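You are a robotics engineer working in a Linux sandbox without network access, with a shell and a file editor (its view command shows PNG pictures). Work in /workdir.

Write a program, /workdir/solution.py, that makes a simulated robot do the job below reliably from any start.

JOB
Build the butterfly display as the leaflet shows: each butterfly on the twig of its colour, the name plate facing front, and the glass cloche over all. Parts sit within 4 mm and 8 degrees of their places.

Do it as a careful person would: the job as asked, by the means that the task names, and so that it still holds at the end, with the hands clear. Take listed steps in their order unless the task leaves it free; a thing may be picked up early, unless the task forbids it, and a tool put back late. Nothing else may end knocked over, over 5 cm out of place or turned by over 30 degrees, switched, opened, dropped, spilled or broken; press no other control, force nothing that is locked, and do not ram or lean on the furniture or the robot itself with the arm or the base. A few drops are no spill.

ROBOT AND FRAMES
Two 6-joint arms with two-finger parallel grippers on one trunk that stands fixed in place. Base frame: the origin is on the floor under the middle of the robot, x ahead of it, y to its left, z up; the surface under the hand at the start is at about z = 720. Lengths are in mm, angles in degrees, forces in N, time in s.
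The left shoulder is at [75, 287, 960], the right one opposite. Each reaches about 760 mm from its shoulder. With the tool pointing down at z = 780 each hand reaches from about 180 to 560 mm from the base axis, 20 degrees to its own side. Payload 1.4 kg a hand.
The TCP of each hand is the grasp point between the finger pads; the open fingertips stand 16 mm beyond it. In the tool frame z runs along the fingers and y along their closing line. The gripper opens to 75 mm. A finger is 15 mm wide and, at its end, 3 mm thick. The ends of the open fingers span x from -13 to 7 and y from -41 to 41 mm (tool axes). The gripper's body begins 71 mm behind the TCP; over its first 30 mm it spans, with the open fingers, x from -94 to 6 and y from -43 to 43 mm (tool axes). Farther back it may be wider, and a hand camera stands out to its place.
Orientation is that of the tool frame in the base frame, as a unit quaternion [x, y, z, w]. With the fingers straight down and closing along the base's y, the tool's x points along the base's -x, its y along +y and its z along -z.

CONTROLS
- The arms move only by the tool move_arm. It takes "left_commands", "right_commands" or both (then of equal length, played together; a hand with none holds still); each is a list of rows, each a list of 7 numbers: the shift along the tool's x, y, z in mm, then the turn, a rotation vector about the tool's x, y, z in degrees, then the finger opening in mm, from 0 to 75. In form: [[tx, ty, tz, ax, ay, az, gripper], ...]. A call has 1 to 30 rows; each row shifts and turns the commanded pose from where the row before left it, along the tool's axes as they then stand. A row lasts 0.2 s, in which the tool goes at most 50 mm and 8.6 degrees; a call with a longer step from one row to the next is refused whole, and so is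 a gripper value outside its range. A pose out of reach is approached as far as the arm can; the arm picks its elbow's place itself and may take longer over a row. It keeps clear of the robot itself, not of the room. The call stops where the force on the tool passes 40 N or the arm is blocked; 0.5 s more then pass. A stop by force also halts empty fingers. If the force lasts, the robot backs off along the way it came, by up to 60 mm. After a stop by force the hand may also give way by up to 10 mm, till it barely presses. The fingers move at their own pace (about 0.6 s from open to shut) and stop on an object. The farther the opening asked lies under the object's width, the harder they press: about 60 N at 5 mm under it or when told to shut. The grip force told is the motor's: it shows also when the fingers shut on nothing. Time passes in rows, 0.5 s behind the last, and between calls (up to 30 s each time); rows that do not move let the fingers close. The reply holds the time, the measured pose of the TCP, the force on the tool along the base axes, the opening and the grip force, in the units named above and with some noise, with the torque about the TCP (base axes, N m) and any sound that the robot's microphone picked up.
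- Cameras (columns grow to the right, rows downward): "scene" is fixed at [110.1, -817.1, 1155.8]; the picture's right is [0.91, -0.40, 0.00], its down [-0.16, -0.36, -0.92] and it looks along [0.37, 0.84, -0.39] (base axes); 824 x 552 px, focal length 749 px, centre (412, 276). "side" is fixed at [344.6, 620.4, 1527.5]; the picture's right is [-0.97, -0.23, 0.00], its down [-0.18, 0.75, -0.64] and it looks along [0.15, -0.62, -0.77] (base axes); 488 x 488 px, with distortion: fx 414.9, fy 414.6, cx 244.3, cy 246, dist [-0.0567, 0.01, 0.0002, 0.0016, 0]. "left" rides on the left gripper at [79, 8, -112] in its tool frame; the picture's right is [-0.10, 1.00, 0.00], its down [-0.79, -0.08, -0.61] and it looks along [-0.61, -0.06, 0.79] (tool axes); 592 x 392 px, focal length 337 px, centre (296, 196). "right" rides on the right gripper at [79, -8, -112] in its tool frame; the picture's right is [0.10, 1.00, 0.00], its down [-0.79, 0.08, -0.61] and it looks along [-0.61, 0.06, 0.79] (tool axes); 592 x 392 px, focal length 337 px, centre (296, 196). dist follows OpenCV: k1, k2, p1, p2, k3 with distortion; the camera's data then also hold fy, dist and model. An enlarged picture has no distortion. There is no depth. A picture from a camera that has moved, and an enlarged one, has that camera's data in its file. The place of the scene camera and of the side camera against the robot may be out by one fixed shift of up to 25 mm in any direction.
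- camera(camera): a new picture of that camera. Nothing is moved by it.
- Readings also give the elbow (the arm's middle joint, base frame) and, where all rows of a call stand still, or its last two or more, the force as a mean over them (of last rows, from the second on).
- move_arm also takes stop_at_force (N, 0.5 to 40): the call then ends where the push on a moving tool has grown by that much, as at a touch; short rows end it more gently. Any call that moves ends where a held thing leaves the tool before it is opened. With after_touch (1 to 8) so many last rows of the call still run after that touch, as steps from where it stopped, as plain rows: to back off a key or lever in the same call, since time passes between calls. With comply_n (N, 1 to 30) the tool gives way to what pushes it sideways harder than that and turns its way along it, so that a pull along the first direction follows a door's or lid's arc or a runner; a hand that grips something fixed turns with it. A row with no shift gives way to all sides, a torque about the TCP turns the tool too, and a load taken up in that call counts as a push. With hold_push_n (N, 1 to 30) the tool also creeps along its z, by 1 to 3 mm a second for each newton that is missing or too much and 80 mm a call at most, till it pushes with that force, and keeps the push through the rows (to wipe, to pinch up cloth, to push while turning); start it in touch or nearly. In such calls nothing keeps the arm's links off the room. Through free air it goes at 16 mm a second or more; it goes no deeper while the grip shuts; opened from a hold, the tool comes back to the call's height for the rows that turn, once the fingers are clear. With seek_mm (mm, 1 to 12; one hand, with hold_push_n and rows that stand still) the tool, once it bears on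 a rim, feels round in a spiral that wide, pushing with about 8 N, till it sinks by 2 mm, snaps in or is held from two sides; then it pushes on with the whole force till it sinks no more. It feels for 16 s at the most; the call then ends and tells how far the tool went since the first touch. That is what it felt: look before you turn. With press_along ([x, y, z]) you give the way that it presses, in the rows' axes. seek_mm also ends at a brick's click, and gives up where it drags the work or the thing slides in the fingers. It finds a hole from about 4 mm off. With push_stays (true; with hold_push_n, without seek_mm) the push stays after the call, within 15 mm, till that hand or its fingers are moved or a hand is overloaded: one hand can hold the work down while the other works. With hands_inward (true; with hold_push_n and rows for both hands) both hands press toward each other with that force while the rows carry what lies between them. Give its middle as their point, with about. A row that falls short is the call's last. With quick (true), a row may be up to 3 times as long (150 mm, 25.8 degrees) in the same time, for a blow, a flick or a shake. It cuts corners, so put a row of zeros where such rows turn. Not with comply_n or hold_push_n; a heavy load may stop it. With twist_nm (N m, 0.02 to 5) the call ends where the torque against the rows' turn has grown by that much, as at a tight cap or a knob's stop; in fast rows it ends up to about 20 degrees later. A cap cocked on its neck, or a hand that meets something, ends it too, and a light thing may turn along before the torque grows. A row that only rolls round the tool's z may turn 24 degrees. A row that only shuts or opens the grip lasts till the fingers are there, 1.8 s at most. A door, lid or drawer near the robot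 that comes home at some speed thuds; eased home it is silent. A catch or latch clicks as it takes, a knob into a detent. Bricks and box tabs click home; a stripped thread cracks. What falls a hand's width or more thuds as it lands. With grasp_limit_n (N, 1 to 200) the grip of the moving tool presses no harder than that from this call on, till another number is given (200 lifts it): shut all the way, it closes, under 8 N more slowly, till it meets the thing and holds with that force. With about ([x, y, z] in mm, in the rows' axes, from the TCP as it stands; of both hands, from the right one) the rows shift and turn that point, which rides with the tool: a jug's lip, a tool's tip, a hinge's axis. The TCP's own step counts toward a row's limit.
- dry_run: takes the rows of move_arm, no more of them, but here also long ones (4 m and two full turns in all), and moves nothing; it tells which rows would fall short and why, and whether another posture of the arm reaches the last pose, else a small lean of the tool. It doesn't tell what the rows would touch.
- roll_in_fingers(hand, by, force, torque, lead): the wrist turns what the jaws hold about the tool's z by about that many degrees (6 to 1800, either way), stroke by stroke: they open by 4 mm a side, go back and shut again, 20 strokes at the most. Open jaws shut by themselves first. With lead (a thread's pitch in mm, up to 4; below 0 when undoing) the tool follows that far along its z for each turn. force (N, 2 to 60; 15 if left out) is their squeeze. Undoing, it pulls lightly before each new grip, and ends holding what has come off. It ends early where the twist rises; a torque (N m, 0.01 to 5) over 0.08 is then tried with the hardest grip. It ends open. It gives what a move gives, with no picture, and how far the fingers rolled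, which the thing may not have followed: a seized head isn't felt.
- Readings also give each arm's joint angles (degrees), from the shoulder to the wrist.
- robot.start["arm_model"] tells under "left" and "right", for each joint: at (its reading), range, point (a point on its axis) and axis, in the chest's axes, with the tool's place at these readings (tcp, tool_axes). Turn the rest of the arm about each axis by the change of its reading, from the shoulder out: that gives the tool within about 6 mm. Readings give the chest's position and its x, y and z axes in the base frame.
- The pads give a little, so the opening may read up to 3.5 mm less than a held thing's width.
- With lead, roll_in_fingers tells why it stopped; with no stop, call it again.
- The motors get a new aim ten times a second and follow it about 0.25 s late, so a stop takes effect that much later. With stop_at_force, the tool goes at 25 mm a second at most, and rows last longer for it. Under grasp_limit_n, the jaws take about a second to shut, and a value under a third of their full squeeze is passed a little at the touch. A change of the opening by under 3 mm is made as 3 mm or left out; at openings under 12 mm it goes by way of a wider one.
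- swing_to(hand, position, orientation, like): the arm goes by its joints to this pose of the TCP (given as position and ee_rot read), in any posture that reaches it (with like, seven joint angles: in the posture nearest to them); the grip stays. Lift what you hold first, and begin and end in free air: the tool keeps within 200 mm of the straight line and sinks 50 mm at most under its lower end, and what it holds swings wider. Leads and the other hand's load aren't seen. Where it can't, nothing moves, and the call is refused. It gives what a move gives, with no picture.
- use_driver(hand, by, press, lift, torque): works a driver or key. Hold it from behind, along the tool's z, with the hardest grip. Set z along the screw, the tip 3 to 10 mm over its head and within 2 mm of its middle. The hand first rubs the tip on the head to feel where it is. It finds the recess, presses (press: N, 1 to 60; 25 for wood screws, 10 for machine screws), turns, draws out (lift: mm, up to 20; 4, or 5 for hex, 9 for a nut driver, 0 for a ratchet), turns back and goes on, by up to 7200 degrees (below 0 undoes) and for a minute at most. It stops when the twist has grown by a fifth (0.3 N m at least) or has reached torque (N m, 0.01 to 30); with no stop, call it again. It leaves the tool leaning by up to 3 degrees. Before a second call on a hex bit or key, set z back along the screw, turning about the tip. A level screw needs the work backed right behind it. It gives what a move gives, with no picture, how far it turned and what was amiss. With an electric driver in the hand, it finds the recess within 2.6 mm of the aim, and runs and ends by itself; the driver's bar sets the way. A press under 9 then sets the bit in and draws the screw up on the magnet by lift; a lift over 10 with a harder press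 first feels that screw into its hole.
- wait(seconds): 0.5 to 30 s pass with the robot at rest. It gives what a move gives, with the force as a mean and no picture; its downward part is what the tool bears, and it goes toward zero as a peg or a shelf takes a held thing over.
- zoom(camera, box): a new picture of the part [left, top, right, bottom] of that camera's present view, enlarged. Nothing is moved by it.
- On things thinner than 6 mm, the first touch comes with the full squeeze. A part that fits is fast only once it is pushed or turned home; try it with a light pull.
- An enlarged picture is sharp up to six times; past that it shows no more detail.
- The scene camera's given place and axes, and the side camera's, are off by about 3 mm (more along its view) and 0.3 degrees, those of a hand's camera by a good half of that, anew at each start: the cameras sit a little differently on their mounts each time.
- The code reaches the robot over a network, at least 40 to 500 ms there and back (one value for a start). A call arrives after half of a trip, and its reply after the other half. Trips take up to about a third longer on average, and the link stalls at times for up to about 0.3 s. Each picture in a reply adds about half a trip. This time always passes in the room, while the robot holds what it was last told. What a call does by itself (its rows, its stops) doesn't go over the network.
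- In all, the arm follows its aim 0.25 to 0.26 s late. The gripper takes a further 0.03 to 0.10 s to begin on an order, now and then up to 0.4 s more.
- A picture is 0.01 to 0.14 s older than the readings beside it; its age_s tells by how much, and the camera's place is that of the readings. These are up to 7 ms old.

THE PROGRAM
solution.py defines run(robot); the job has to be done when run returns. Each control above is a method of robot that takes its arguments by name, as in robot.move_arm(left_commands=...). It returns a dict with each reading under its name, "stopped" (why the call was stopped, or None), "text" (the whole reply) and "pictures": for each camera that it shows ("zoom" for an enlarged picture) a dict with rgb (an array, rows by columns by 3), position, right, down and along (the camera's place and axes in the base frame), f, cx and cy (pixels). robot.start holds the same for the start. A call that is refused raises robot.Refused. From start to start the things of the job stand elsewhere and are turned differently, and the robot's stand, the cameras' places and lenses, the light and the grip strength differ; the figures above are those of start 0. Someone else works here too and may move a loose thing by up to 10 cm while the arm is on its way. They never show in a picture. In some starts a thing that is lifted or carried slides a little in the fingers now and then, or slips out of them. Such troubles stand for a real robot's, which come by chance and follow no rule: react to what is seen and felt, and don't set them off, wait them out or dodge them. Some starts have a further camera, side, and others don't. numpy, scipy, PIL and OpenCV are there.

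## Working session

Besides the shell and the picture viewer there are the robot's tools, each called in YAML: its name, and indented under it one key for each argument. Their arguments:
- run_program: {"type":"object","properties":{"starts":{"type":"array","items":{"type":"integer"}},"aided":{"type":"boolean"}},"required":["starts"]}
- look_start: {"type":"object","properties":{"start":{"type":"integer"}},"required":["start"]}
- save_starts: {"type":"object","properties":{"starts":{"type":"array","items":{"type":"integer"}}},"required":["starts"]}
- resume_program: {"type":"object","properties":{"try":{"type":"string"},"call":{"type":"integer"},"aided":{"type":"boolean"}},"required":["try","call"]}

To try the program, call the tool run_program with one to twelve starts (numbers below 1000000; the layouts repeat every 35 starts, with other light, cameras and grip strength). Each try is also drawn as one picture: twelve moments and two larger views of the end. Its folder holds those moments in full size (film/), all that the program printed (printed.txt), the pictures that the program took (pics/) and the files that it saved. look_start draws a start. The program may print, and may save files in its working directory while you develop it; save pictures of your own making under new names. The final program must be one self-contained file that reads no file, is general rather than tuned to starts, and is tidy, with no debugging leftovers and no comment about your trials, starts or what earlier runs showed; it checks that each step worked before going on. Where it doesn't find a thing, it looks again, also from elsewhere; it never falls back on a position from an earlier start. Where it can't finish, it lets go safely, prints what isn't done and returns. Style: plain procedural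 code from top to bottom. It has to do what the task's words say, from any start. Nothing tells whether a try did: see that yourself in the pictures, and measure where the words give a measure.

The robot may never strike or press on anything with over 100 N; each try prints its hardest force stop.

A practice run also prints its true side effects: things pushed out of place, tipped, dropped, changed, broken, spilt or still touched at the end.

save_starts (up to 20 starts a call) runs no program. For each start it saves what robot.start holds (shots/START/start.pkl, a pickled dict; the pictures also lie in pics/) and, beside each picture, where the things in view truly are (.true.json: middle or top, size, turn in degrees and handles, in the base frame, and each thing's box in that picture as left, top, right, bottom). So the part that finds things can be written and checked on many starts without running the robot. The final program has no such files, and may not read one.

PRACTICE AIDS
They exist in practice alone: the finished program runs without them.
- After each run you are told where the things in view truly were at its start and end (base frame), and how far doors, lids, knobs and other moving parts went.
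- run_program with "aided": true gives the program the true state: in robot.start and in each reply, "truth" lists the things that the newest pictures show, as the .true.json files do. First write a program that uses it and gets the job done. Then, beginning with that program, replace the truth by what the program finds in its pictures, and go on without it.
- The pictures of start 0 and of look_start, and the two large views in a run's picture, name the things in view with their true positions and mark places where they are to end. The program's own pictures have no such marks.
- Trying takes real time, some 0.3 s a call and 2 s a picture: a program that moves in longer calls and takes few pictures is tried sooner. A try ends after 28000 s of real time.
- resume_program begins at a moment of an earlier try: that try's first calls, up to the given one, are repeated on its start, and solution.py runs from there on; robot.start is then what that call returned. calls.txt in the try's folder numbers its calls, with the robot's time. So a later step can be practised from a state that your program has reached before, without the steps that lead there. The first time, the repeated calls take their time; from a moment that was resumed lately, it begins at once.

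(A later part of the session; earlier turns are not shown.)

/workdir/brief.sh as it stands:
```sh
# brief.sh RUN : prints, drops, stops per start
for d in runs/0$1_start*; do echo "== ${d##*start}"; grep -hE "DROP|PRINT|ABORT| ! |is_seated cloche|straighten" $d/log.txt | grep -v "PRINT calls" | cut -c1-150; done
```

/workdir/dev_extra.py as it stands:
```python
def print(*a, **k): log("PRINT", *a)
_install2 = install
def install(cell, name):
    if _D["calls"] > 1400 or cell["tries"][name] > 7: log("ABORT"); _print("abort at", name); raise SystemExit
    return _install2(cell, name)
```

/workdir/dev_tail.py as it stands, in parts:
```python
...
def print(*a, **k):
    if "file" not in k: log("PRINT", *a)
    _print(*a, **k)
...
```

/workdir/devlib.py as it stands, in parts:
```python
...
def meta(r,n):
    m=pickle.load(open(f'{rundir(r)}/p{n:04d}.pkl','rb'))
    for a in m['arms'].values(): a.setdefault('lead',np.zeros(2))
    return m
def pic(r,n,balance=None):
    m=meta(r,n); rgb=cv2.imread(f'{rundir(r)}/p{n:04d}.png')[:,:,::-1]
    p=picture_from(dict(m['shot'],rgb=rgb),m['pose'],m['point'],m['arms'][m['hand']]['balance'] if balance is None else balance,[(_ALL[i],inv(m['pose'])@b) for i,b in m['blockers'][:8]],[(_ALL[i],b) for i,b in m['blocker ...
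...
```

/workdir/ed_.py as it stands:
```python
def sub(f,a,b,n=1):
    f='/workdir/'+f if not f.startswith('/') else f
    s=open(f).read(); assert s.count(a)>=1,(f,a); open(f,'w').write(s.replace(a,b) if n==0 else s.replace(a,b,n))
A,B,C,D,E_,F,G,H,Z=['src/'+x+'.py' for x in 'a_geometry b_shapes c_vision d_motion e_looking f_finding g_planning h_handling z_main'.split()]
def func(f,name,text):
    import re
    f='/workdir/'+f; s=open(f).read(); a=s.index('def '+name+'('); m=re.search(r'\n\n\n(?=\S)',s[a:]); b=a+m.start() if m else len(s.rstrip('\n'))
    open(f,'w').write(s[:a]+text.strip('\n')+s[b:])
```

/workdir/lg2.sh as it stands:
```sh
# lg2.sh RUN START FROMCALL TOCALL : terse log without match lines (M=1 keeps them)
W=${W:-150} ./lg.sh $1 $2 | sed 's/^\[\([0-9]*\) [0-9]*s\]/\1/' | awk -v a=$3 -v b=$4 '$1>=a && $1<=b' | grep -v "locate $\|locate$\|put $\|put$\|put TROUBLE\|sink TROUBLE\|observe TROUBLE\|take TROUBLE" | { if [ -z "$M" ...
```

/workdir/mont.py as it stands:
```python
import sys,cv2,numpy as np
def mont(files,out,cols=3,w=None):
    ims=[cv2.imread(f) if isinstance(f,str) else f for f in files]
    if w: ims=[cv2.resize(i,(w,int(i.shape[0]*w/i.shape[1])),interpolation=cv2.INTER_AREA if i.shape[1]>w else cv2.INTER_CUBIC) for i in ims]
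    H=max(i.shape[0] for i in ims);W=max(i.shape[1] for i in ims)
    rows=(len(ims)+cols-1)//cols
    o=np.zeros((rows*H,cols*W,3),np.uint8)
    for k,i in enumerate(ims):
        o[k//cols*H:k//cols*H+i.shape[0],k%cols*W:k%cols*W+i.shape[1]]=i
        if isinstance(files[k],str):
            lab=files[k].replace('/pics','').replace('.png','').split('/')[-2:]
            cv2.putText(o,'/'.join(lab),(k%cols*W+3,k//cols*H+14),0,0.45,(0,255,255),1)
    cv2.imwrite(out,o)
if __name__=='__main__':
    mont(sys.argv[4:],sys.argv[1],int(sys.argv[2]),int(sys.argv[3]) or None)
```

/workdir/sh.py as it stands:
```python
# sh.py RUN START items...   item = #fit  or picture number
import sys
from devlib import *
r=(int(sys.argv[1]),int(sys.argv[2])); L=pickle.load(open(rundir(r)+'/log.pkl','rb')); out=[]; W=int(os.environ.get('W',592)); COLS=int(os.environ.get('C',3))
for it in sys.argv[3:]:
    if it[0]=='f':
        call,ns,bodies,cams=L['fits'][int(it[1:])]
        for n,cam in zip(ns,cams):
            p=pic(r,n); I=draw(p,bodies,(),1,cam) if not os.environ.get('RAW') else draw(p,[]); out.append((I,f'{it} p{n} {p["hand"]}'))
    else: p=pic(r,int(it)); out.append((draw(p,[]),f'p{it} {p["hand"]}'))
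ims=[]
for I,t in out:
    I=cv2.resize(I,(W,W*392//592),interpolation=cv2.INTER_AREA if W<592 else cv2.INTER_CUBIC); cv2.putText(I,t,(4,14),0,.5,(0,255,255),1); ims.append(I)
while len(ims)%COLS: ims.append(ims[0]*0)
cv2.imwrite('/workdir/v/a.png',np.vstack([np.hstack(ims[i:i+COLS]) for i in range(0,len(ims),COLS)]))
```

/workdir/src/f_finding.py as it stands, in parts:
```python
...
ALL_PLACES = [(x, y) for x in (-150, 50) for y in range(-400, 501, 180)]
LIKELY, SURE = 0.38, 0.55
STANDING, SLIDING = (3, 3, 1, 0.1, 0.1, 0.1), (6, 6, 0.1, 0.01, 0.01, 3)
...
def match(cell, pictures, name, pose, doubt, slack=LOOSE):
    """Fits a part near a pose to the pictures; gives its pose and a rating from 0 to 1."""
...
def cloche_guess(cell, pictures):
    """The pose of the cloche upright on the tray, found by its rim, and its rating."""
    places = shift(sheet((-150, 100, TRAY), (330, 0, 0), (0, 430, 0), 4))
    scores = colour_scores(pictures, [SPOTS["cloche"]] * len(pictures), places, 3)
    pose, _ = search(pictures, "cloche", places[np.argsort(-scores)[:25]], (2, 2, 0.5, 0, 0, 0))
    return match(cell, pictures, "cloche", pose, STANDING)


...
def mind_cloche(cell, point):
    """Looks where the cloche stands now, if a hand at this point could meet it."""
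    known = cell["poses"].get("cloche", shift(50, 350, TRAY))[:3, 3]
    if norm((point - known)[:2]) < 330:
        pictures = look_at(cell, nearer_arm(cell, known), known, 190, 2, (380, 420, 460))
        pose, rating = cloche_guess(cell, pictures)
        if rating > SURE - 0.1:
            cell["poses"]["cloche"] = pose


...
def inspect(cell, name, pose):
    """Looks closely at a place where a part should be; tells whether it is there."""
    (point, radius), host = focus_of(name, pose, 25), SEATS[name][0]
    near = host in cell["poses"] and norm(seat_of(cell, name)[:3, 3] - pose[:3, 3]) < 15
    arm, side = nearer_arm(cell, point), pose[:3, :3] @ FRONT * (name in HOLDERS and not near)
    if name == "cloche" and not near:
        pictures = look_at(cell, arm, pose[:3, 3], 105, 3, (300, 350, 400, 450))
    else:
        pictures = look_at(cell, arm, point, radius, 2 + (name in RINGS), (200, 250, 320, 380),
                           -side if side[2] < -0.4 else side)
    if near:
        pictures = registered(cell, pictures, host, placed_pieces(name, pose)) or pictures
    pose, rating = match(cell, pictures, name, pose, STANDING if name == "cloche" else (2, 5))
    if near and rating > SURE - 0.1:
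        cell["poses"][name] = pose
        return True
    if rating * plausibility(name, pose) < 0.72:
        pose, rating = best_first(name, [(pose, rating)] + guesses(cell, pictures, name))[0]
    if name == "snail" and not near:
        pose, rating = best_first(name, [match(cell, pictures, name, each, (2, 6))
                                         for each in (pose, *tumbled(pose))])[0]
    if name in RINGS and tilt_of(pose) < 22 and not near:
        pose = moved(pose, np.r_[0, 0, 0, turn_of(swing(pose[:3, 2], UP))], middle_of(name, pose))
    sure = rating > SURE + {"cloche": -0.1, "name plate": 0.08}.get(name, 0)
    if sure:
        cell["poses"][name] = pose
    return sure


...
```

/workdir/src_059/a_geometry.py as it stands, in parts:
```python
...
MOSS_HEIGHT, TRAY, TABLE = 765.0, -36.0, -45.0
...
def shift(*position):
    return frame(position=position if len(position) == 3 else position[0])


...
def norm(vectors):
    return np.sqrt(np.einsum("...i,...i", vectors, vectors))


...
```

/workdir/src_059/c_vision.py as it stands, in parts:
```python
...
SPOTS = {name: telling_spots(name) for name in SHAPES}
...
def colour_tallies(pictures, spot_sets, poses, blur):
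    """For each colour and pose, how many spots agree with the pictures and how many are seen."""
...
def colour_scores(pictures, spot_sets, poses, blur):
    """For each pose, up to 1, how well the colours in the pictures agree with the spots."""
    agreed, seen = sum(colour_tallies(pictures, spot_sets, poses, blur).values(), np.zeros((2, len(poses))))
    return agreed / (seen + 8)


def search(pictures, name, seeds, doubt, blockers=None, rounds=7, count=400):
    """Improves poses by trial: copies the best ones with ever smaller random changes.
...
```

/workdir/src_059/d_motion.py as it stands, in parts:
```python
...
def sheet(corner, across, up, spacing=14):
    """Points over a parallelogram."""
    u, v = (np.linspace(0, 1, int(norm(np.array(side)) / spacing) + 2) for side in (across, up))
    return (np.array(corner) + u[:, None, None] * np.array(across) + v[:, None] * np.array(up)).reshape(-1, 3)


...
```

```bash
cd /workdir; python3 build.py; ls runs | sed 's/.*start//' | sort -n | uniq | tr '\n' ' '; df -h . | tail -1
```

```text
2551 lines
0 1 2 3 4 7 9 11 13 14 15 18 21 22 24 25 26 27 28 29 30 31 32 33 34 36 37 40 41 43 44 45 47 50 51 52 53 54 55 58 62 70 73 74 77 79 83 86 87 88 89 90 93 106 110 115 121 123 142 148 151 152 157 161 176 184 188 194 211 220 222 224 228 247 254 260 267 269 280 283 284 285 286 287 288 290 296 297 300 301 302 303 317 321 324 326 350 353 354 357 362 363 385 389 398 404 421 425 434 435 438 444 460 461 463 471 473 476 /dev/vda        252G   31G   52G  38% /
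```

run_program:
  starts: [515,551,588,624,660,698]

```text
start 515: the simulator could not run this start; take another

start 551: the simulator could not run this start; take another

start 588: the program ran to its end; ended at 762 s after 394 calls; force stops 0; side effects: none; picture: runs/064_start588/film.png
truly, at the start (base frame, mm): round cloche base middle [463.0, -51.0, 747.0], turned -89.0 degrees; lower branch middle [340.0, 110.0, 754.0], turned -89.0 degrees; blue butterfly middle [445.0, -311.0, 763.0], turned -89.0 degrees; orange butterfly middle [521.0, -340.0, 763.0], turned -89.0 degrees; white butterfly middle [371.0, -357.0, 763.0], turned -89.0 degrees; green butterfly middle [519.0, -190.0, 763.0], turned -89.0 degrees; upper branch middle [459.0, 132.0, 764.0], turned -81.0 degrees; yellow butterfly middle [372.0, -432.0, 763.0], turned -89.0 degrees; red butterfly middle [520.0, -265.0, 763.0], turned -89.0 degrees; pink butterfly middle [370.0, -282.0, 763.0], turned -89.0 degrees; teal butterfly middle [446.0, -386.0, 763.0], turned -89.0 degrees; purple butterfly middle [445.0, -236.0, 763.0], turned -89.0 degrees; snail shell middle [433.0, 439.0, 735.0], turned 137.0 degrees; toadstool middle [412.0, 227.0, 750.0], turned 22.0 degrees; fir cone middle [347.0, 442.0, 742.0], turned 37.0 degrees; butterfly name plate middle [323.0, -52.0, 748.0], turned -89.0 degrees
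truly, at the end (base frame, mm): round cloche base middle [463.0, -51.0, 747.0], turned -89.0 degrees; lower branch middle [340.0, 110.0, 754.0], turned -89.0 degrees; blue butterfly middle [445.0, -311.0, 763.0], turned -89.0 degrees; orange butterfly middle [521.0, -340.0, 763.0], turned -89.0 degrees; white butterfly middle [371.0, -357.0, 763.0], turned -89.0 degrees; green butterfly middle [519.0, -190.0, 763.0], turned -89.0 degrees; upper branch middle [459.0, 132.0, 764.0], turned -81.0 degrees; yellow butterfly middle [372.0, -432.0, 763.0], turned -89.0 degrees; red butterfly middle [520.0, -265.0, 763.0], turned -89.0 degrees; pink butterfly middle [370.0, -282.0, 763.0], turned -89.0 degrees; teal butterfly middle [446.0, -386.0, 763.0], turned -89.0 degrees; purple butterfly middle [445.0, -236.0, 763.0], turned -89.0 degrees; snail shell middle [428.0, -51.0, 773.0], turned -172.0 degrees; toadstool middle [412.0, 227.0, 750.0], turned 22.0 degrees; fir cone middle [429.0, -94.0, 779.0], turned 64.0 degrees; butterfly name plate middle [403.0, -51.0, 771.0], turned -89.0 degrees
abort at toadstool

start 624: the simulator could not run this start; take another

start 660: the simulator could not run this start; take another

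start 698: the simulator could not run this start; take another
```

```bash
cd /workdir && python3 build.py final; export OMP_NUM_THREADS=1; ./brief.sh 64 | cut -c1-170; n=$(grep -m1 "===== toad" runs/064_start588/log.txt | sed 's/\[\([0-9]*\).*/\1/'); M=1 W=200 ./lg2.sh 64 588 $n $((n+40)) | cut -c1-170
```

```text
2446 lines
== 515
== 551
== 588
[86 170s] PRINT fir cone: there is no clear way for the left arm
[96 190s] PRINT fir cone: there is no clear way for the left arm
[119 240s] PRINT fir cone: there is no clear way for the left arm; trying again
[169 350s] PRINT snail: there is no clear way for the left arm
[179 374s] PRINT snail: there is no clear way for the left arm
[203 433s] PRINT snail: there is no clear way for the left arm; trying again
[231 496s] PRINT snail: it does not go in; trying again
[293 581s] PRINT toadstool: there is no clear way for the left arm
[303 597s] PRINT toadstool: there is no clear way for the left arm
[313 615s] PRINT toadstool: there is no clear way for the left arm
[323 634s] PRINT toadstool: there is no clear way for the left arm
[373 718s] PRINT toadstool: there is no clear way for the left arm
[384 742s] PRINT toadstool: there is no clear way for the right arm
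[394 762s] PRINT toadstool: there is no clear way for the left arm
[394 762s] ABORT
== 624
[458 673s] PRINT green butterfly: it does not go in; trying again
== 660
[300 530s] PRINT name plate: it does not go in; trying again
== 698
282 registered #91 [281, 282] base s0.89 tilt 0.0 yaw 0.0 [-0.1 -0. -0.2] [0.2 -0.6 0.6]
282 match #92 [281, 282] snail [-33.8 -0.1 -8.3 1.8 1.7 -170.6] d[0.2 -0.1 0.4 1. -1.4 29.4] r0.75 s0.80
282 is_seated snail True [0.2 -0.1 0.4 1.8 1.7 -170.6]
282 ===== toadstool
288 match #93 [284, 286, 288] toadstool [-46.8 278.9 -38.2 -0.7 1. -83.8] d[4.2 -1.1 -1.2 -1.1 -6.3 -2.3] r0.81 s0.80
288 is_seated toadstool False [-12.4 235.9 -29.5 0. 0. -83.8]
292 match #94 [290, 292] cloche [70.8 367.2 -35.6 0.1 0.1 -0.] d[0.5 -0.2 -0.2 0.1 0.1 -0.] r0.35 s0.51
292 plan toadstool merit 0 left [0 2 31] y80 p50
293 PRINT toadstool: there is no clear way for the left arm
293 ===== toadstool
299 match #95 [295, 297, 299] toadstool [-46.6 279.2 -38.1 -0.7 0.5 -85.7] d[-0.1 0.4 0.2 -0.1 0.7 -1.9] r0.81 s0.78
299 is_seated toadstool False [-12.3 236.3 -29.4 0. 0. -85.7]
303 match #96 [301, 303] cloche [70.2 367.2 -35.4 -0. 0.1 -0.] d[1. 0.8 -0.4 -0. 0.1 -0.] r0.35 s0.53
303 plan toadstool merit 0 left [0 2 31] y90 p50
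303 PRINT toadstool: there is no clear way for the left arm
303 ===== toadstool
309 match #97 [305, 307, 309] toadstool [-46.1 279.6 -38.3 -0.7 0.7 -83.5] d[0.2 0.3 -0.3 -0.1 0.9 2.2] r0.81 s0.78
309 is_seated toadstool False [-11.8 236.6 -29.6 0. 0. -83.5]
313 match #98 [311, 313] cloche [69.9 366.9 -35. -0. 0.1 -0.] d[1.1 0.8 -0.4 -0. 0.1 -0.] r0.35 s0.52
313 plan toadstool merit 0 left [0 2 31] y80 p50
313 PRINT toadstool: there is no clear way for the left arm
313 ===== toadstool
319 match #99 [315, 317, 319] toadstool [-46.8 279.6 -37.9 -0.7 0.7 -84.7] d[-1. 0. 0.4 -0.1 0.9 -1.1] r0.81 s0.78
319 is_seated toadstool False [-12.5 236.6 -29.2 0. 0. -84.7]
```

```bash
cd /workdir && export OMP_NUM_THREADS=1; for d in runs/064_*; do echo $d $(tail -1 $d/log.txt | cut -c1-100) $(stat -c %y $d/log.txt | cut -c12-19); done; free -m | head -2; dmesg 2>/dev/null | tail -3; grep "match.*cloche" runs/064_start588/log.txt | sed 's/d\[.*\] r/r/' | cut -c1-130 | head -8; W=560 C=3 python3 sh.py 64 588 f94 55 290 292 59
```

```text
runs/064_start515 [643 911s] observe off [ 0.3 -1.2 6.9 -0.3 -0.4 0.2] drift [-0.1 0.1 -0.2] (1.6s) 19:45:11
runs/064_start551 [617 867s] take width 10.5 (12.0s) 19:45:10
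runs/064_start588 [394 762s] PRINT calls 394 robot time 762 real 775 cpu 212 rss 515 19:43:32
runs/064_start624 [594 873s] take width 11.4 (7.9s) 19:45:01
runs/064_start660 [565 947s] is_seated white butterfly False [-0.8 0.8 -0. -0.3 -1.5 -4.6] (0.0s) 19:45:10
runs/064_start698 [475 964s] is_seated green butterfly False [ 11. -114.9 -52.7 -0.1 -0.6 0.8] (0.0s) 19:45:06
               total        used        free      shared  buff/cache   available
Mem:            3984         407        2897          13         975        3577
[63 99s] match #0 [49, 51, 53, 55, 57, 59, 61, 63] cloche [ 71.1 366.9 -36.3   0.    0.2  -0. ] r0.42 s0.54 (0.3s)
[85 164s] match #2 [83, 85] cloche [ 70.7 367.1 -35.3   0.    0.1   0. ] r0.34 s0.50 (0.2s)
[96 190s] match #4 [94, 96] cloche [ 70.7 366.8 -35.4   0.1   0.1  -0. ] r0.36 s0.51 (0.1s)
[106 213s] match #6 [104, 106] cloche [ 71.1 365.9 -35.4   0.1   0.1   0. ] r0.39 s0.55 (0.1s)
[168 343s] match #36 [166, 168] cloche [ 70.3 366.3 -35.2   0.2   0.1   0. ] r0.37 s0.56 (0.1s)
[179 374s] match #52 [177, 179] cloche [ 70.6 366.3 -35.8   0.2   0.2  -0. ] r0.40 s0.59 (0.1s)
[189 402s] match #68 [187, 189] cloche [ 70.7 366.7 -35.2   0.1   0.1   0. ] r0.42 s0.63 (0.1s)
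[292 574s] match #94 [290, 292] cloche [ 70.8 367.2 -35.6   0.1   0.1  -0. ] r0.35 s0.51 (0.1s)
```

View /workdir/v/a.png

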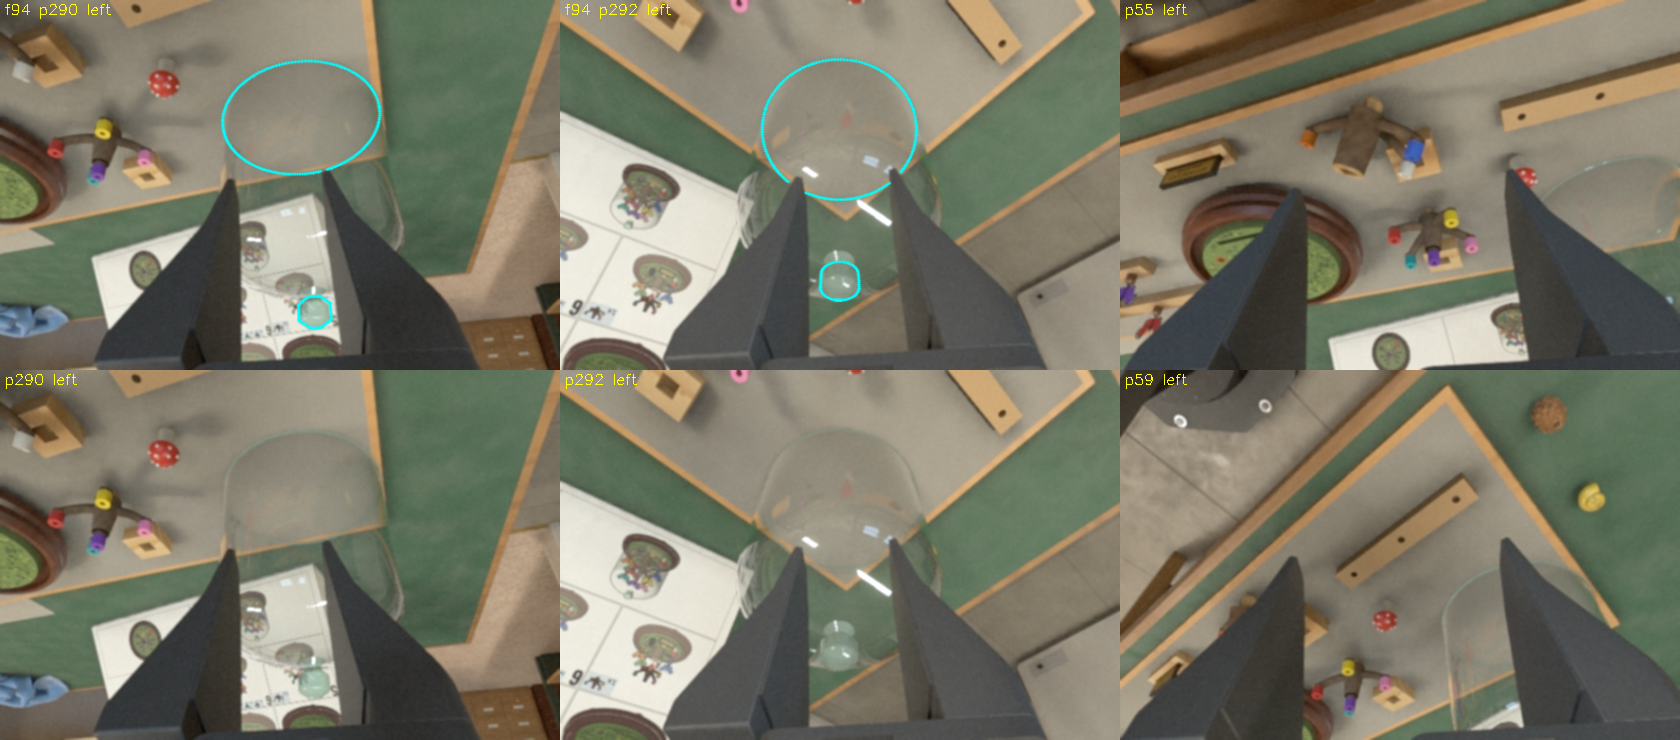

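```bash
cd /workdir && export OMP_NUM_THREADS=1; cat > clb.py <<'E'
from devlib import *
import devlib,re
from multiprocessing import Pool
J=[]
for d in sorted(glob.glob('runs/04[3589]_*')+glob.glob('runs/05[0678]_*')+glob.glob('runs/06[34]_*')):
    r=(int(d[5:8]),int(d.split('start')[1])); o=[]
    for l in open(d+'/log.txt'):
        if '===== cloche' in l: break
        m=re.search(r'match #\d+ \[([\d, ]+)\] cloche \[([^\]]*)\].* r([\d.]+) s([\d.]+)',l)
        if m: o.append((r,eval('['+m[1]+']'),np.array(m[2].split(),float)[:3],float(m[3]),float(m[4])))
    if len(o)>1: J+=[o[0],min(o[1:],key=lambda x:x[3])]
def work(j):
    r,ns,at,_,_=j; P=[pic(r,n) for n in ns]; m=meta(r,ns[-1]); cell=dict(poses=m['poses'],arms=m['arms']); out=[]
    places = shift(sheet((-150, 100, TRAY), (330, 0, 0), (0, 430, 0), 4))
    scores = colour_scores(P, [SPOTS["cloche"]] * len(P), places, 3)
    for k in (0,1):
        s=scores-9*k*(norm(places[:,:2,3]-at[:2])<25)
        pose,_=search(P,"cloche",places[np.argsort(-s)[:25]],(2,2,.5,0,0,0)); pose,rating=match(cell,P,'cloche',pose,STANDING)
        out+=[rating,norm(pose[:2,3]-at[:2])]
    return (r,len(ns),*out)
if __name__=='__main__':
    with Pool(2) as P: R=P.map(work,J,4)
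    for n in (8,2):
        a=sorted([x for x in R if x[1]==n],key=lambda x:x[2]); print(n,len(a),'right',[(x[0][1],round(float(x[2]),2),int(x[3])) for x in a[:7]],'median %.2f'%a[len(a)//2][2])
        print('  wrong',np.sort([x[4] for x in a if x[5]>12])[-6:].round(2),'off',np.sort([x[3] for x in a])[-3:].round(1))
E
time python3 clb.py
```

```text
8 60 right [(588, 0.41, 0), (284, 0.5, 0), (288, 0.51, 0), (34, 0.51, 0), (362, 0.55, 0), (473, 0.55, 0), (471, 0.56, 0)] median 0.62
  wrong [0.14 0.15 0.15 0.16 0.16 0.17] off [0.2 0.2 0.9]
2 60 right [(588, 0.34, 0), (284, 0.42, 0), (473, 0.46, 0), (288, 0.47, 0), (434, 0.47, 0), (34, 0.48, 0), (321, 0.48, 0)] median 0.55
  wrong [0.18 0.18 0.19 0.28 0.35 0.41] off [0.2 0.2 0.2]
real	1m24.389s
user	2m37.778s
sys	0m6.214s
```

```bash
cd /workdir && export OMP_NUM_THREADS=1; python3 - <<'E'
from ed_ import *
sub(F,'LIKELY, SURE = 0.38, 0.55','LIKELY, SURE, SURE_OF_GLASS = 0.38, 0.55, 0.26')
sub(F,'''        if rating > SURE - 0.1:
            cell["poses"]["cloche"] = pose''','''        if rating > SURE_OF_GLASS:
            cell["poses"]["cloche"] = pose''')
sub(F,'''    if rating > SURE - 0.1:
        cell["poses"]["cloche"] = pose''','''    if rating > SURE_OF_GLASS:
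        cell["poses"]["cloche"] = pose''')
sub(F,'''    sure = rating > SURE + {"cloche": -0.1, "name plate": 0.08}.get(name, 0)''','''    sure = rating > (SURE_OF_GLASS if name == "cloche" and not near else SURE + 0.08 * (name == "name plate"))''')
E
cat >> clb.py <<'E'
        print([(x[0],round(float(x[4]),2),int(x[5])) for x in a if x[5]>12 and x[4]>0.25])
E
sed -i 's/^def work(j):/A_,B_=map(float,sys.argv[1:3])\ndef rim(picture):\n    green = cv2.GaussianBlur(picture["log"][..., 1] - picture["log"][..., 0], (0, 0), 0.8)\n    return np.tanh(np.maximum(cv2.morphologyEx(green, cv2.MORPH_TOPHAT, brush(picture, 7)) - A_, 0) \/ B_)\ndevlib.rim_lines=rim\ndef work(j):/' clb.py; python3 clb.py 0.018 0.06; python3 clb.py 0.012 0.06
python3 - <<'E'
import glob,re,numpy as np
o=[]
for d in sorted(glob.glob('/workdir/runs/04[3589]_*')+glob.glob('/workdir/runs/05[0678]_*')+glob.glob('/workdir/runs/06[34]_*')):
    t=open(d+'/log.txt').read().split('===== cloche',1)
    if len(t)>1:
        s=[float(x) for x in re.findall(r'fit_held #\d+ s([\d.]+)',t[1])]; r=re.findall(r'match .* cloche .* r([\d.]+) s',t[1])
        o.append((min(s),round(float(np.median(s)),2),d.split('start')[1],r[0],r[-1]))
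print(sorted(o)[:12]); print(sorted(x[4] for x in o)[:6])
E
```

```text
8 60 right [(588, 0.5, 0), (34, 0.62, 0), (288, 0.63, 0), (284, 0.64, 0), (471, 0.66, 0), (362, 0.67, 0), (473, 0.67, 0)] median 0.73
  wrong [0.17 0.17 0.17 0.18 0.19 0.19] off [0.2 0.2 0.2]
[]
2 60 right [(588, 0.43, 0), (284, 0.54, 0), (434, 0.57, 0), (473, 0.57, 0), (288, 0.58, 0), (321, 0.58, 0), (31, 0.59, 0)] median 0.65
  wrong [0.2  0.21 0.26 0.29 0.34 0.45] off [0.2 0.2 0.2]
[((49, 321), 0.29, 303), ((63, 34), 0.26, 324), ((57, 444), 0.45, 265), ((45, 286), 0.34, 308)]
8 60 right [(588, 0.53, 0), (34, 0.66, 0), (288, 0.67, 0), (284, 0.69, 0), (471, 0.69, 0), (362, 0.71, 0), (473, 0.71, 0)] median 0.76
  wrong [0.19 0.19 0.2  0.2  0.2  0.24] off [0.2 0.2 0.2]
[]
2 60 right [(588, 0.46, 0), (284, 0.59, 0), (434, 0.6, 0), (473, 0.61, 0), (321, 0.62, 0), (31, 0.62, 0), (288, 0.62, 0)] median 0.68
  wrong [0.28 0.29 0.33 0.33 0.33 0.41] off [0.2 0.2 0.2]
[((49, 321), 0.33, 309), ((50, 362), 0.41, 307), ((57, 444), 0.28, 262), ((48, 290), 0.33, 301), ((45, 286), 0.33, 308), ((58, 461), 0.29, 295)]
[(0.41, 0.53, '280', '0.76', '0.66'), (0.45, 0.59, '30', '0.78', '0.71'), (0.48, 0.6, '288', '0.73', '0.63'), (0.49, 0.55, '228', '0.78', '0.68'), (0.49, 0.61, '224', '0.71', '0.70'), (0.49, 0.62, '302', '0.79', '0.68'), (0.49, 0.64, '473', '0.76', '0.67'), (0.49, 0.67, '287', '0.82', '0.67'), (0.5, 0.54, '435', '0.79', '0.67'), (0.5, 0.57, '357', '0.83', '0.67'), (0.5, 0.58, '287', '0.82', '0.66'), (0.51, 0.58, '34', '0.74', '0.66')]
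['0.61', '0.62', '0.62', '0.63', '0.64', '0.64']
```

```bash
cd /workdir && export OMP_NUM_THREADS=1; cat > t13.py <<'E'
import sys; sys.argv[1:]=['0.018','0.06']
from clb import *
T=[]
for j in J:
    if j[0] in ((49,321),(57,444),(45,286),(63,34)) and len(j[1])==2:
        r,ns,at,_,_=j; P=[pic(r,n) for n in ns]; m=meta(r,ns[-1]); cell=dict(poses=m['poses'],arms=m['arms'])
        places = shift(sheet((-150, 100, TRAY), (330, 0, 0), (0, 430, 0), 4)); sc=colour_scores(P, [SPOTS["cloche"]] * len(P), places, 3)
        s=sc-9*(norm(places[:,:2,3]-at[:2])<25); k=s.argmax()
        seen=colour_tallies(P,[SPOTS['cloche']]*2,places[[k,sc.argmax()]],3)['rim'][1]
        print(r,places[k,:2,3].round(),'%.3f vs right %.3f'%(s[k],sc.max()),'seen',seen.round())
E
python3 t13.py
```

```text
(45, 286) [-102.  100.] 0.162 vs right 0.328 seen [ 61. 300.]
(49, 321) [-102.  100.] 0.142 vs right 0.278 seen [ 61. 300.]
(57, 444) [-59. 116.] 0.135 vs right 0.217 seen [  4. 300.]
(63, 34) [-63. 140.] 0.092 vs right 0.219 seen [ 70. 300.]
```

```bash
cd /workdir && export OMP_NUM_THREADS=1; python3 - <<'E'
from ed_ import *
sub(F,'''    scores = colour_scores(pictures, [SPOTS["cloche"]] * len(pictures), places, 3)
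    pose, _ = search(pictures, "cloche", places[np.argsort(-scores)[:25]], (2, 2, 0.5, 0, 0, 0))''','''    agreed, _ = colour_tallies(pictures, [SPOTS["cloche"]] * len(pictures), places, 3)["rim"]
    pose, _ = search(pictures, "cloche", places[np.argsort(-agreed)[:10]], (2, 2, 0.5, 0, 0, 0))''')
s=open('clb.py').read().replace('colour_scores(P, [SPOTS["cloche"]] * len(P), places, 3)','colour_tallies(P, [SPOTS["cloche"]] * len(P), places, 3)["rim"][0]/300').replace('[:25]','[:10]'); open('clb.py','w').write(s)
E
python3 clb.py 0.025 0.08; python3 build.py
```

```text
8 60 right [(588, 0.41, 0), (284, 0.51, 0), (288, 0.51, 0), (34, 0.51, 0), (362, 0.55, 0), (473, 0.55, 0), (471, 0.56, 0)] median 0.62
  wrong [0.14 0.14 0.14 0.14 0.15 0.16] off [0.1 0.2 0.2]
[]
2 60 right [(588, 0.34, 0), (284, 0.42, 0), (473, 0.46, 0), (288, 0.47, 0), (434, 0.47, 0), (34, 0.48, 0), (321, 0.48, 0)] median 0.55
  wrong [0.16 0.16 0.16 0.16 0.16 0.2 ] off [0.2 0.2 0.2]
[]
2551 lines
```

run_program:
  starts: [588,725,761,799,835]

```text
start 588: the program ran to its end; ended at 1592 s after 979 calls; force stops 0; side effects: none; picture: runs/065_start588/film.png
truly, at the start (base frame, mm): round cloche base middle [463.0, -51.0, 747.0], turned -89.0 degrees; lower branch middle [340.0, 110.0, 754.0], turned -89.0 degrees; blue butterfly middle [445.0, -311.0, 763.0], turned -89.0 degrees; orange butterfly middle [521.0, -340.0, 763.0], turned -89.0 degrees; white butterfly middle [371.0, -357.0, 763.0], turned -89.0 degrees; green butterfly middle [519.0, -190.0, 763.0], turned -89.0 degrees; upper branch middle [459.0, 132.0, 764.0], turned -81.0 degrees; yellow butterfly middle [372.0, -432.0, 763.0], turned -89.0 degrees; red butterfly middle [520.0, -265.0,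 763.0], turned -89.0 degrees; pink butterfly middle [370.0, -282.0, 763.0], turned -89.0 degrees; teal butterfly middle [446.0, -386.0, 763.0], turned -89.0 degrees; purple butterfly middle [445.0, -236.0, 763.0], turned -89.0 degrees; snail shell middle [433.0, 439.0, 735.0], turned 137.0 degrees; toadstool middle [412.0, 227.0, 750.0], turned 22.0 degrees; fir cone middle [347.0, 442.0, 742.0], turned 37.0 degrees; butterfly name plate middle [323.0, -52.0, 748.0], turned -89.0 degrees
truly, at the end (base frame, mm): round cloche base middle [463.0, -51.0, 747.0], turned -89.0 degrees; lower branch middle [483.0, -50.0, 784.0], turned -90.0 degrees; blue butterfly middle [467.0, 0.0, 816.0], turned -91.0 degrees; orange butterfly middle [467.0, -104.0, 816.0], turned -90.0 degrees; white butterfly middle [506.0, -25.0, 816.0], turned -88.0 degrees; green butterfly middle [506.0, -77.0, 816.0], turned -89.0 degrees; upper branch middle [464.0, -50.0, 837.0], turned -88.0 degrees; yellow butterfly middle [439.0, -20.0, 870.0], turned -89.0 degrees; red butterfly middle [442.0, -82.0, 870.0], turned -89.0 degrees; pink butterfly middle [487.0, -14.0, 870.0], turned -88.0 degrees; teal butterfly middle [489.0, -83.0, 870.0], turned -90.0 degrees; purple butterfly middle [466.0, -52.0, 889.0], turned -91.0 degrees; snail shell middle [429.0, -51.0, 773.0], turned -32.0 degrees; toadstool middle [428.0, -8.0, 778.0], turned 60.0 degrees; fir cone middle [429.0, -94.0, 779.0], turned 75.0 degrees; butterfly name plate middle [403.0, -51.0, 771.0], turned -89.0 degrees
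abort at white butterfly

start 725: the program ran to its end; ended at 1224 s after 869 calls; force stops 0; side effects: none; picture: runs/065_start725/film.png
truly, at the start (base frame, mm): round cloche base middle [522.0, -100.0, 747.0], turned -90.0 degrees; lower branch middle [367.0, 64.0, 754.0], turned -125.0 degrees; blue butterfly middle [502.0, -360.0, 763.0], turned -90.0 degrees; orange butterfly middle [577.0, -390.0, 763.0], turned -90.0 degrees; white butterfly middle [427.0, -405.0, 763.0], turned -90.0 degrees; green butterfly middle [577.0, -240.0, 763.0], turned -90.0 degrees; upper branch middle [557.0, 98.0, 764.0], turned 8.0 degrees; yellow butterfly middle [427.0, -480.0, 763.0], turned -90.0 degrees; red butterfly middle [577.0, -315.0, 763.0], turned -90.0 degrees; pink butterfly middle [427.0, -330.0, 763.0], turned -90.0 degrees; teal butterfly middle [502.0, -435.0, 763.0], turned -90.0 degrees; purple butterfly middle [502.0, -285.0, 763.0], turned -90.0 degrees; snail shell middle [374.0, 383.0, 735.0], turned 121.0 degrees; toadstool middle [477.0, 370.0, 741.0], turned -61.0 degrees; fir cone middle [415.0, 376.0, 742.0], turned 3.0 degrees; butterfly name plate middle [382.0, -100.0, 748.0], turned -90.0 degrees
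truly, at the end (base frame, mm): round cloche base middle [522.0, -100.0, 747.0], turned -90.0 degrees; lower branch middle [542.0, -100.0, 784.0], turned -91.0 degrees; blue butterfly middle [528.0, -49.0, 816.0], turned -92.0 degrees; orange butterfly middle [524.0, -150.0, 816.0], turned -90.0 degrees; white butterfly middle [566.0, -76.0, 816.0], turned -91.0 degrees; green butterfly middle [566.0, -127.0, 816.0], turned -89.0 degrees; upper branch middle [523.0, -100.0, 837.0], turned -90.0 degrees; yellow butterfly middle [500.0, -71.0, 870.0], turned -90.0 degrees; red butterfly middle [499.0, -129.0, 870.0], turned -89.0 degrees; pink butterfly middle [547.0, -67.0, 870.0], turned -90.0 degrees; teal butterfly middle [546.0, -132.0, 870.0], turned -91.0 degrees; purple butterfly middle [524.0, -99.0, 889.0], turned -89.0 degrees; snail shell middle [488.0, -100.0, 773.0], turned 164.0 degrees; toadstool middle [489.0, -57.0, 778.0], turned -82.0 degrees; fir cone middle [488.0, -143.0, 779.0], turned 24.0 degrees; butterfly name plate middle [463.0, -100.0, 771.0], turned -90.0 degrees

start 761: the program ran to its end; ended at 1575 s after 950 calls; force stops 0; side effects: none; picture: runs/065_start761/film.png
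truly, at the start (base frame, mm): round cloche base middle [522.0, -100.0, 747.0], turned -90.0 degrees; lower branch middle [335.0, 147.0, 742.0], turned 47.0 degrees; blue butterfly middle [502.0, -360.0, 763.0], turned -90.0 degrees; orange butterfly middle [577.0, -390.0, 763.0], turned -90.0 degrees; white butterfly middle [427.0, -405.0, 763.0], turned -90.0 degrees; green butterfly middle [577.0, -240.0, 763.0], turned -90.0 degrees; upper branch middle [541.0, 85.0, 764.0], turned 77.0 degrees; yellow butterfly middle [427.0, -480.0, 763.0], turned -90.0 degrees; red butterfly middle [577.0, -315.0, 763.0], turned -90.0 degrees; pink butterfly middle [427.0, -330.0, 763.0], turned -90.0 degrees; teal butterfly middle [502.0, -435.0, 763.0], turned -90.0 degrees; purple butterfly middle [502.0, -285.0, 763.0], turned -90.0 degrees; snail shell middle [460.0, 263.0, 744.0], turned 87.0 degrees; toadstool middle [372.0, 244.0, 750.0], turned 80.0 degrees; fir cone middle [493.0, 387.0, 742.0], turned -125.0 degrees; butterfly name plate middle [382.0, -100.0, 748.0], turned -90.0 degrees
truly, at the end (base frame, mm): round cloche base middle [522.0, -100.0, 747.0], turned -90.0 degrees; lower branch middle [542.0, -100.0, 784.0], turned -89.0 degrees; blue butterfly middle [526.0, -47.0, 816.0], turned -90.0 degrees; orange butterfly middle [528.0, -151.0, 816.0], turned -90.0 degrees; white butterfly middle [564.0, -72.0, 816.0], turned -89.0 degrees; green butterfly middle [566.0, -124.0, 816.0], turned -87.0 degrees; upper branch middle [523.0, -100.0, 837.0], turned -89.0 degrees; yellow butterfly middle [500.0, -72.0, 870.0], turned -91.0 degrees; red butterfly middle [499.0, -129.0, 870.0], turned -90.0 degrees; pink butterfly middle [545.0, -64.0, 870.0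], turned -89.0 degrees; teal butterfly middle [546.0, -134.0, 870.0], turned -91.0 degrees; purple butterfly middle [524.0, -101.0, 889.0], turned -89.0 degrees; snail shell middle [488.0, -100.0, 773.0], turned 109.0 degrees; toadstool middle [488.0, -57.0, 778.0], turned 58.0 degrees; fir cone middle [488.0, -144.0, 779.0], turned -131.0 degrees; butterfly name plate middle [462.0, -100.0, 771.0], turned -90.0 degrees

start 799: the program ran to its end; ended at 1344 s after 965 calls; force stops 0; side effects: none; picture: runs/065_start799/film.png
truly, at the start (base frame, mm): round cloche base middle [533.0, -4.0, 747.0], turned -91.0 degrees; lower branch middle [382.0, 103.0, 745.0], turned -91.0 degrees; blue butterfly middle [508.0, -263.0, 763.0], turned -91.0 degrees; orange butterfly middle [583.0, -295.0, 763.0], turned -91.0 degrees; white butterfly middle [433.0, -307.0, 763.0], turned -91.0 degrees; green butterfly middle [585.0, -145.0, 763.0], turned -91.0 degrees; upper branch middle [608.0, 175.0, 768.0], turned -91.0 degrees; yellow butterfly middle [431.0, -382.0, 763.0], turned -91.0 degrees; red butterfly middle [584.0, -220.0, 763.0], turned -91.0 degrees; pink butterfly middle [434.0, -232.0, 763.0], turned -91.0 degrees; teal butterfly middle [507.0, -338.0, 763.0], turned -91.0 degrees; purple butterfly middle [510.0, -188.0, 763.0], turned -91.0 degrees; snail shell middle [534.0, 224.0, 744.0], turned -138.0 degrees; toadstool middle [428.0, 428.0, 750.0], turned -50.0 degrees; fir cone middle [388.0, 307.0, 751.0], turned 52.0 degrees; butterfly name plate middle [393.0, -1.0, 748.0], turned -91.0 degrees
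truly, at the end (base frame, mm): round cloche base middle [533.0, -4.0, 747.0], turned -91.0 degrees; lower branch middle [553.0, -4.0, 784.0], turned -91.0 degrees; blue butterfly middle [539.0, 48.0, 816.0], turned -90.0 degrees; orange butterfly middle [535.0, -54.0, 816.0], turned -91.0 degrees; white butterfly middle [576.0, 22.0, 816.0], turned -91.0 degrees; green butterfly middle [578.0, -29.0, 816.0], turned -90.0 degrees; upper branch middle [534.0, -3.0, 837.0], turned -90.0 degrees; yellow butterfly middle [511.0, 26.0, 870.0], turned -86.0 degrees; red butterfly middle [511.0, -32.0, 870.0], turned -89.0 degrees; pink butterfly middle [559.0, 31.0, 870.0], turned -88.0 degrees; teal butterfly middle [560.0, -37.0, 870.0], turned -92.0 degrees; purple butterfly middle [535.0, -2.0, 889.0], turned -89.0 degrees; snail shell middle [499.0, -3.0, 773.0], turned -148.0 degrees; toadstool middle [500.0, 40.0, 778.0], turned -45.0 degrees; fir cone middle [498.0, -47.0, 779.0], turned 56.0 degrees; butterfly name plate middle [474.0, -3.0, 771.0], turned -90.0 degrees

start 835: the program ran to its end; ended at 1212 s after 868 calls; force stops 0; side effects: none; picture: runs/065_start835/film.png
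truly, at the start (base frame, mm): round cloche base middle [422.0, -100.0, 747.0], turned -90.0 degrees; lower branch middle [353.0, 90.0, 765.0], turned -90.0 degrees; blue butterfly middle [402.0, -360.0, 763.0], turned -90.0 degrees; orange butterfly middle [477.0, -390.0, 763.0], turned -90.0 degrees; white butterfly middle [327.0, -405.0, 763.0], turned -90.0 degrees; green butterfly middle [477.0, -240.0, 763.0], turned -90.0 degrees; upper branch middle [437.0, 79.0, 752.0], turned -78.0 degrees; yellow butterfly middle [327.0, -480.0, 763.0], turned -90.0 degrees; red butterfly middle [477.0, -315.0, 763.0], turned -90.0 degrees; pink butterfly middle [327.0, -330.0, 763.0], turned -90.0 degrees; teal butterfly middle [402.0, -435.0, 763.0], turned -90.0 degrees; purple butterfly middle [402.0, -285.0, 763.0], turned -90.0 degrees; snail shell middle [298.0, 143.0, 744.0], turned 8.0 degrees; toadstool middle [353.0, 188.0, 750.0], turned 104.0 degrees; fir cone middle [262.0, 387.0, 731.0], turned 13.0 degrees; butterfly name plate middle [282.0, -100.0, 748.0], turned -90.0 degrees
truly, at the end (base frame, mm): round cloche base middle [422.0, -100.0, 747.0], turned -90.0 degrees; lower branch middle [443.0, -101.0, 784.0], turned -90.0 degrees; blue butterfly middle [428.0, -49.0, 816.0], turned -90.0 degrees; orange butterfly middle [425.0, -154.0, 816.0], turned -90.0 degrees; white butterfly middle [468.0, -74.0, 816.0], turned -92.0 degrees; green butterfly middle [466.0, -128.0, 816.0], turned -90.0 degrees; upper branch middle [423.0, -101.0, 837.0], turned -90.0 degrees; yellow butterfly middle [399.0, -72.0, 870.0], turned -91.0 degrees; red butterfly middle [399.0, -129.0, 870.0], turned -90.0 degrees; pink butterfly middle [449.0, -68.0, 870.0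], turned -92.0 degrees; teal butterfly middle [447.0, -135.0, 870.0], turned -89.0 degrees; purple butterfly middle [426.0, -102.0, 889.0], turned -92.0 degrees; snail shell middle [388.0, -100.0, 773.0], turned -154.0 degrees; toadstool middle [388.0, -57.0, 778.0], turned 166.0 degrees; fir cone middle [388.0, -144.0, 779.0], turned 167.0 degrees; butterfly name plate middle [363.0, -100.0, 771.0], turned -90.0 degrees
```

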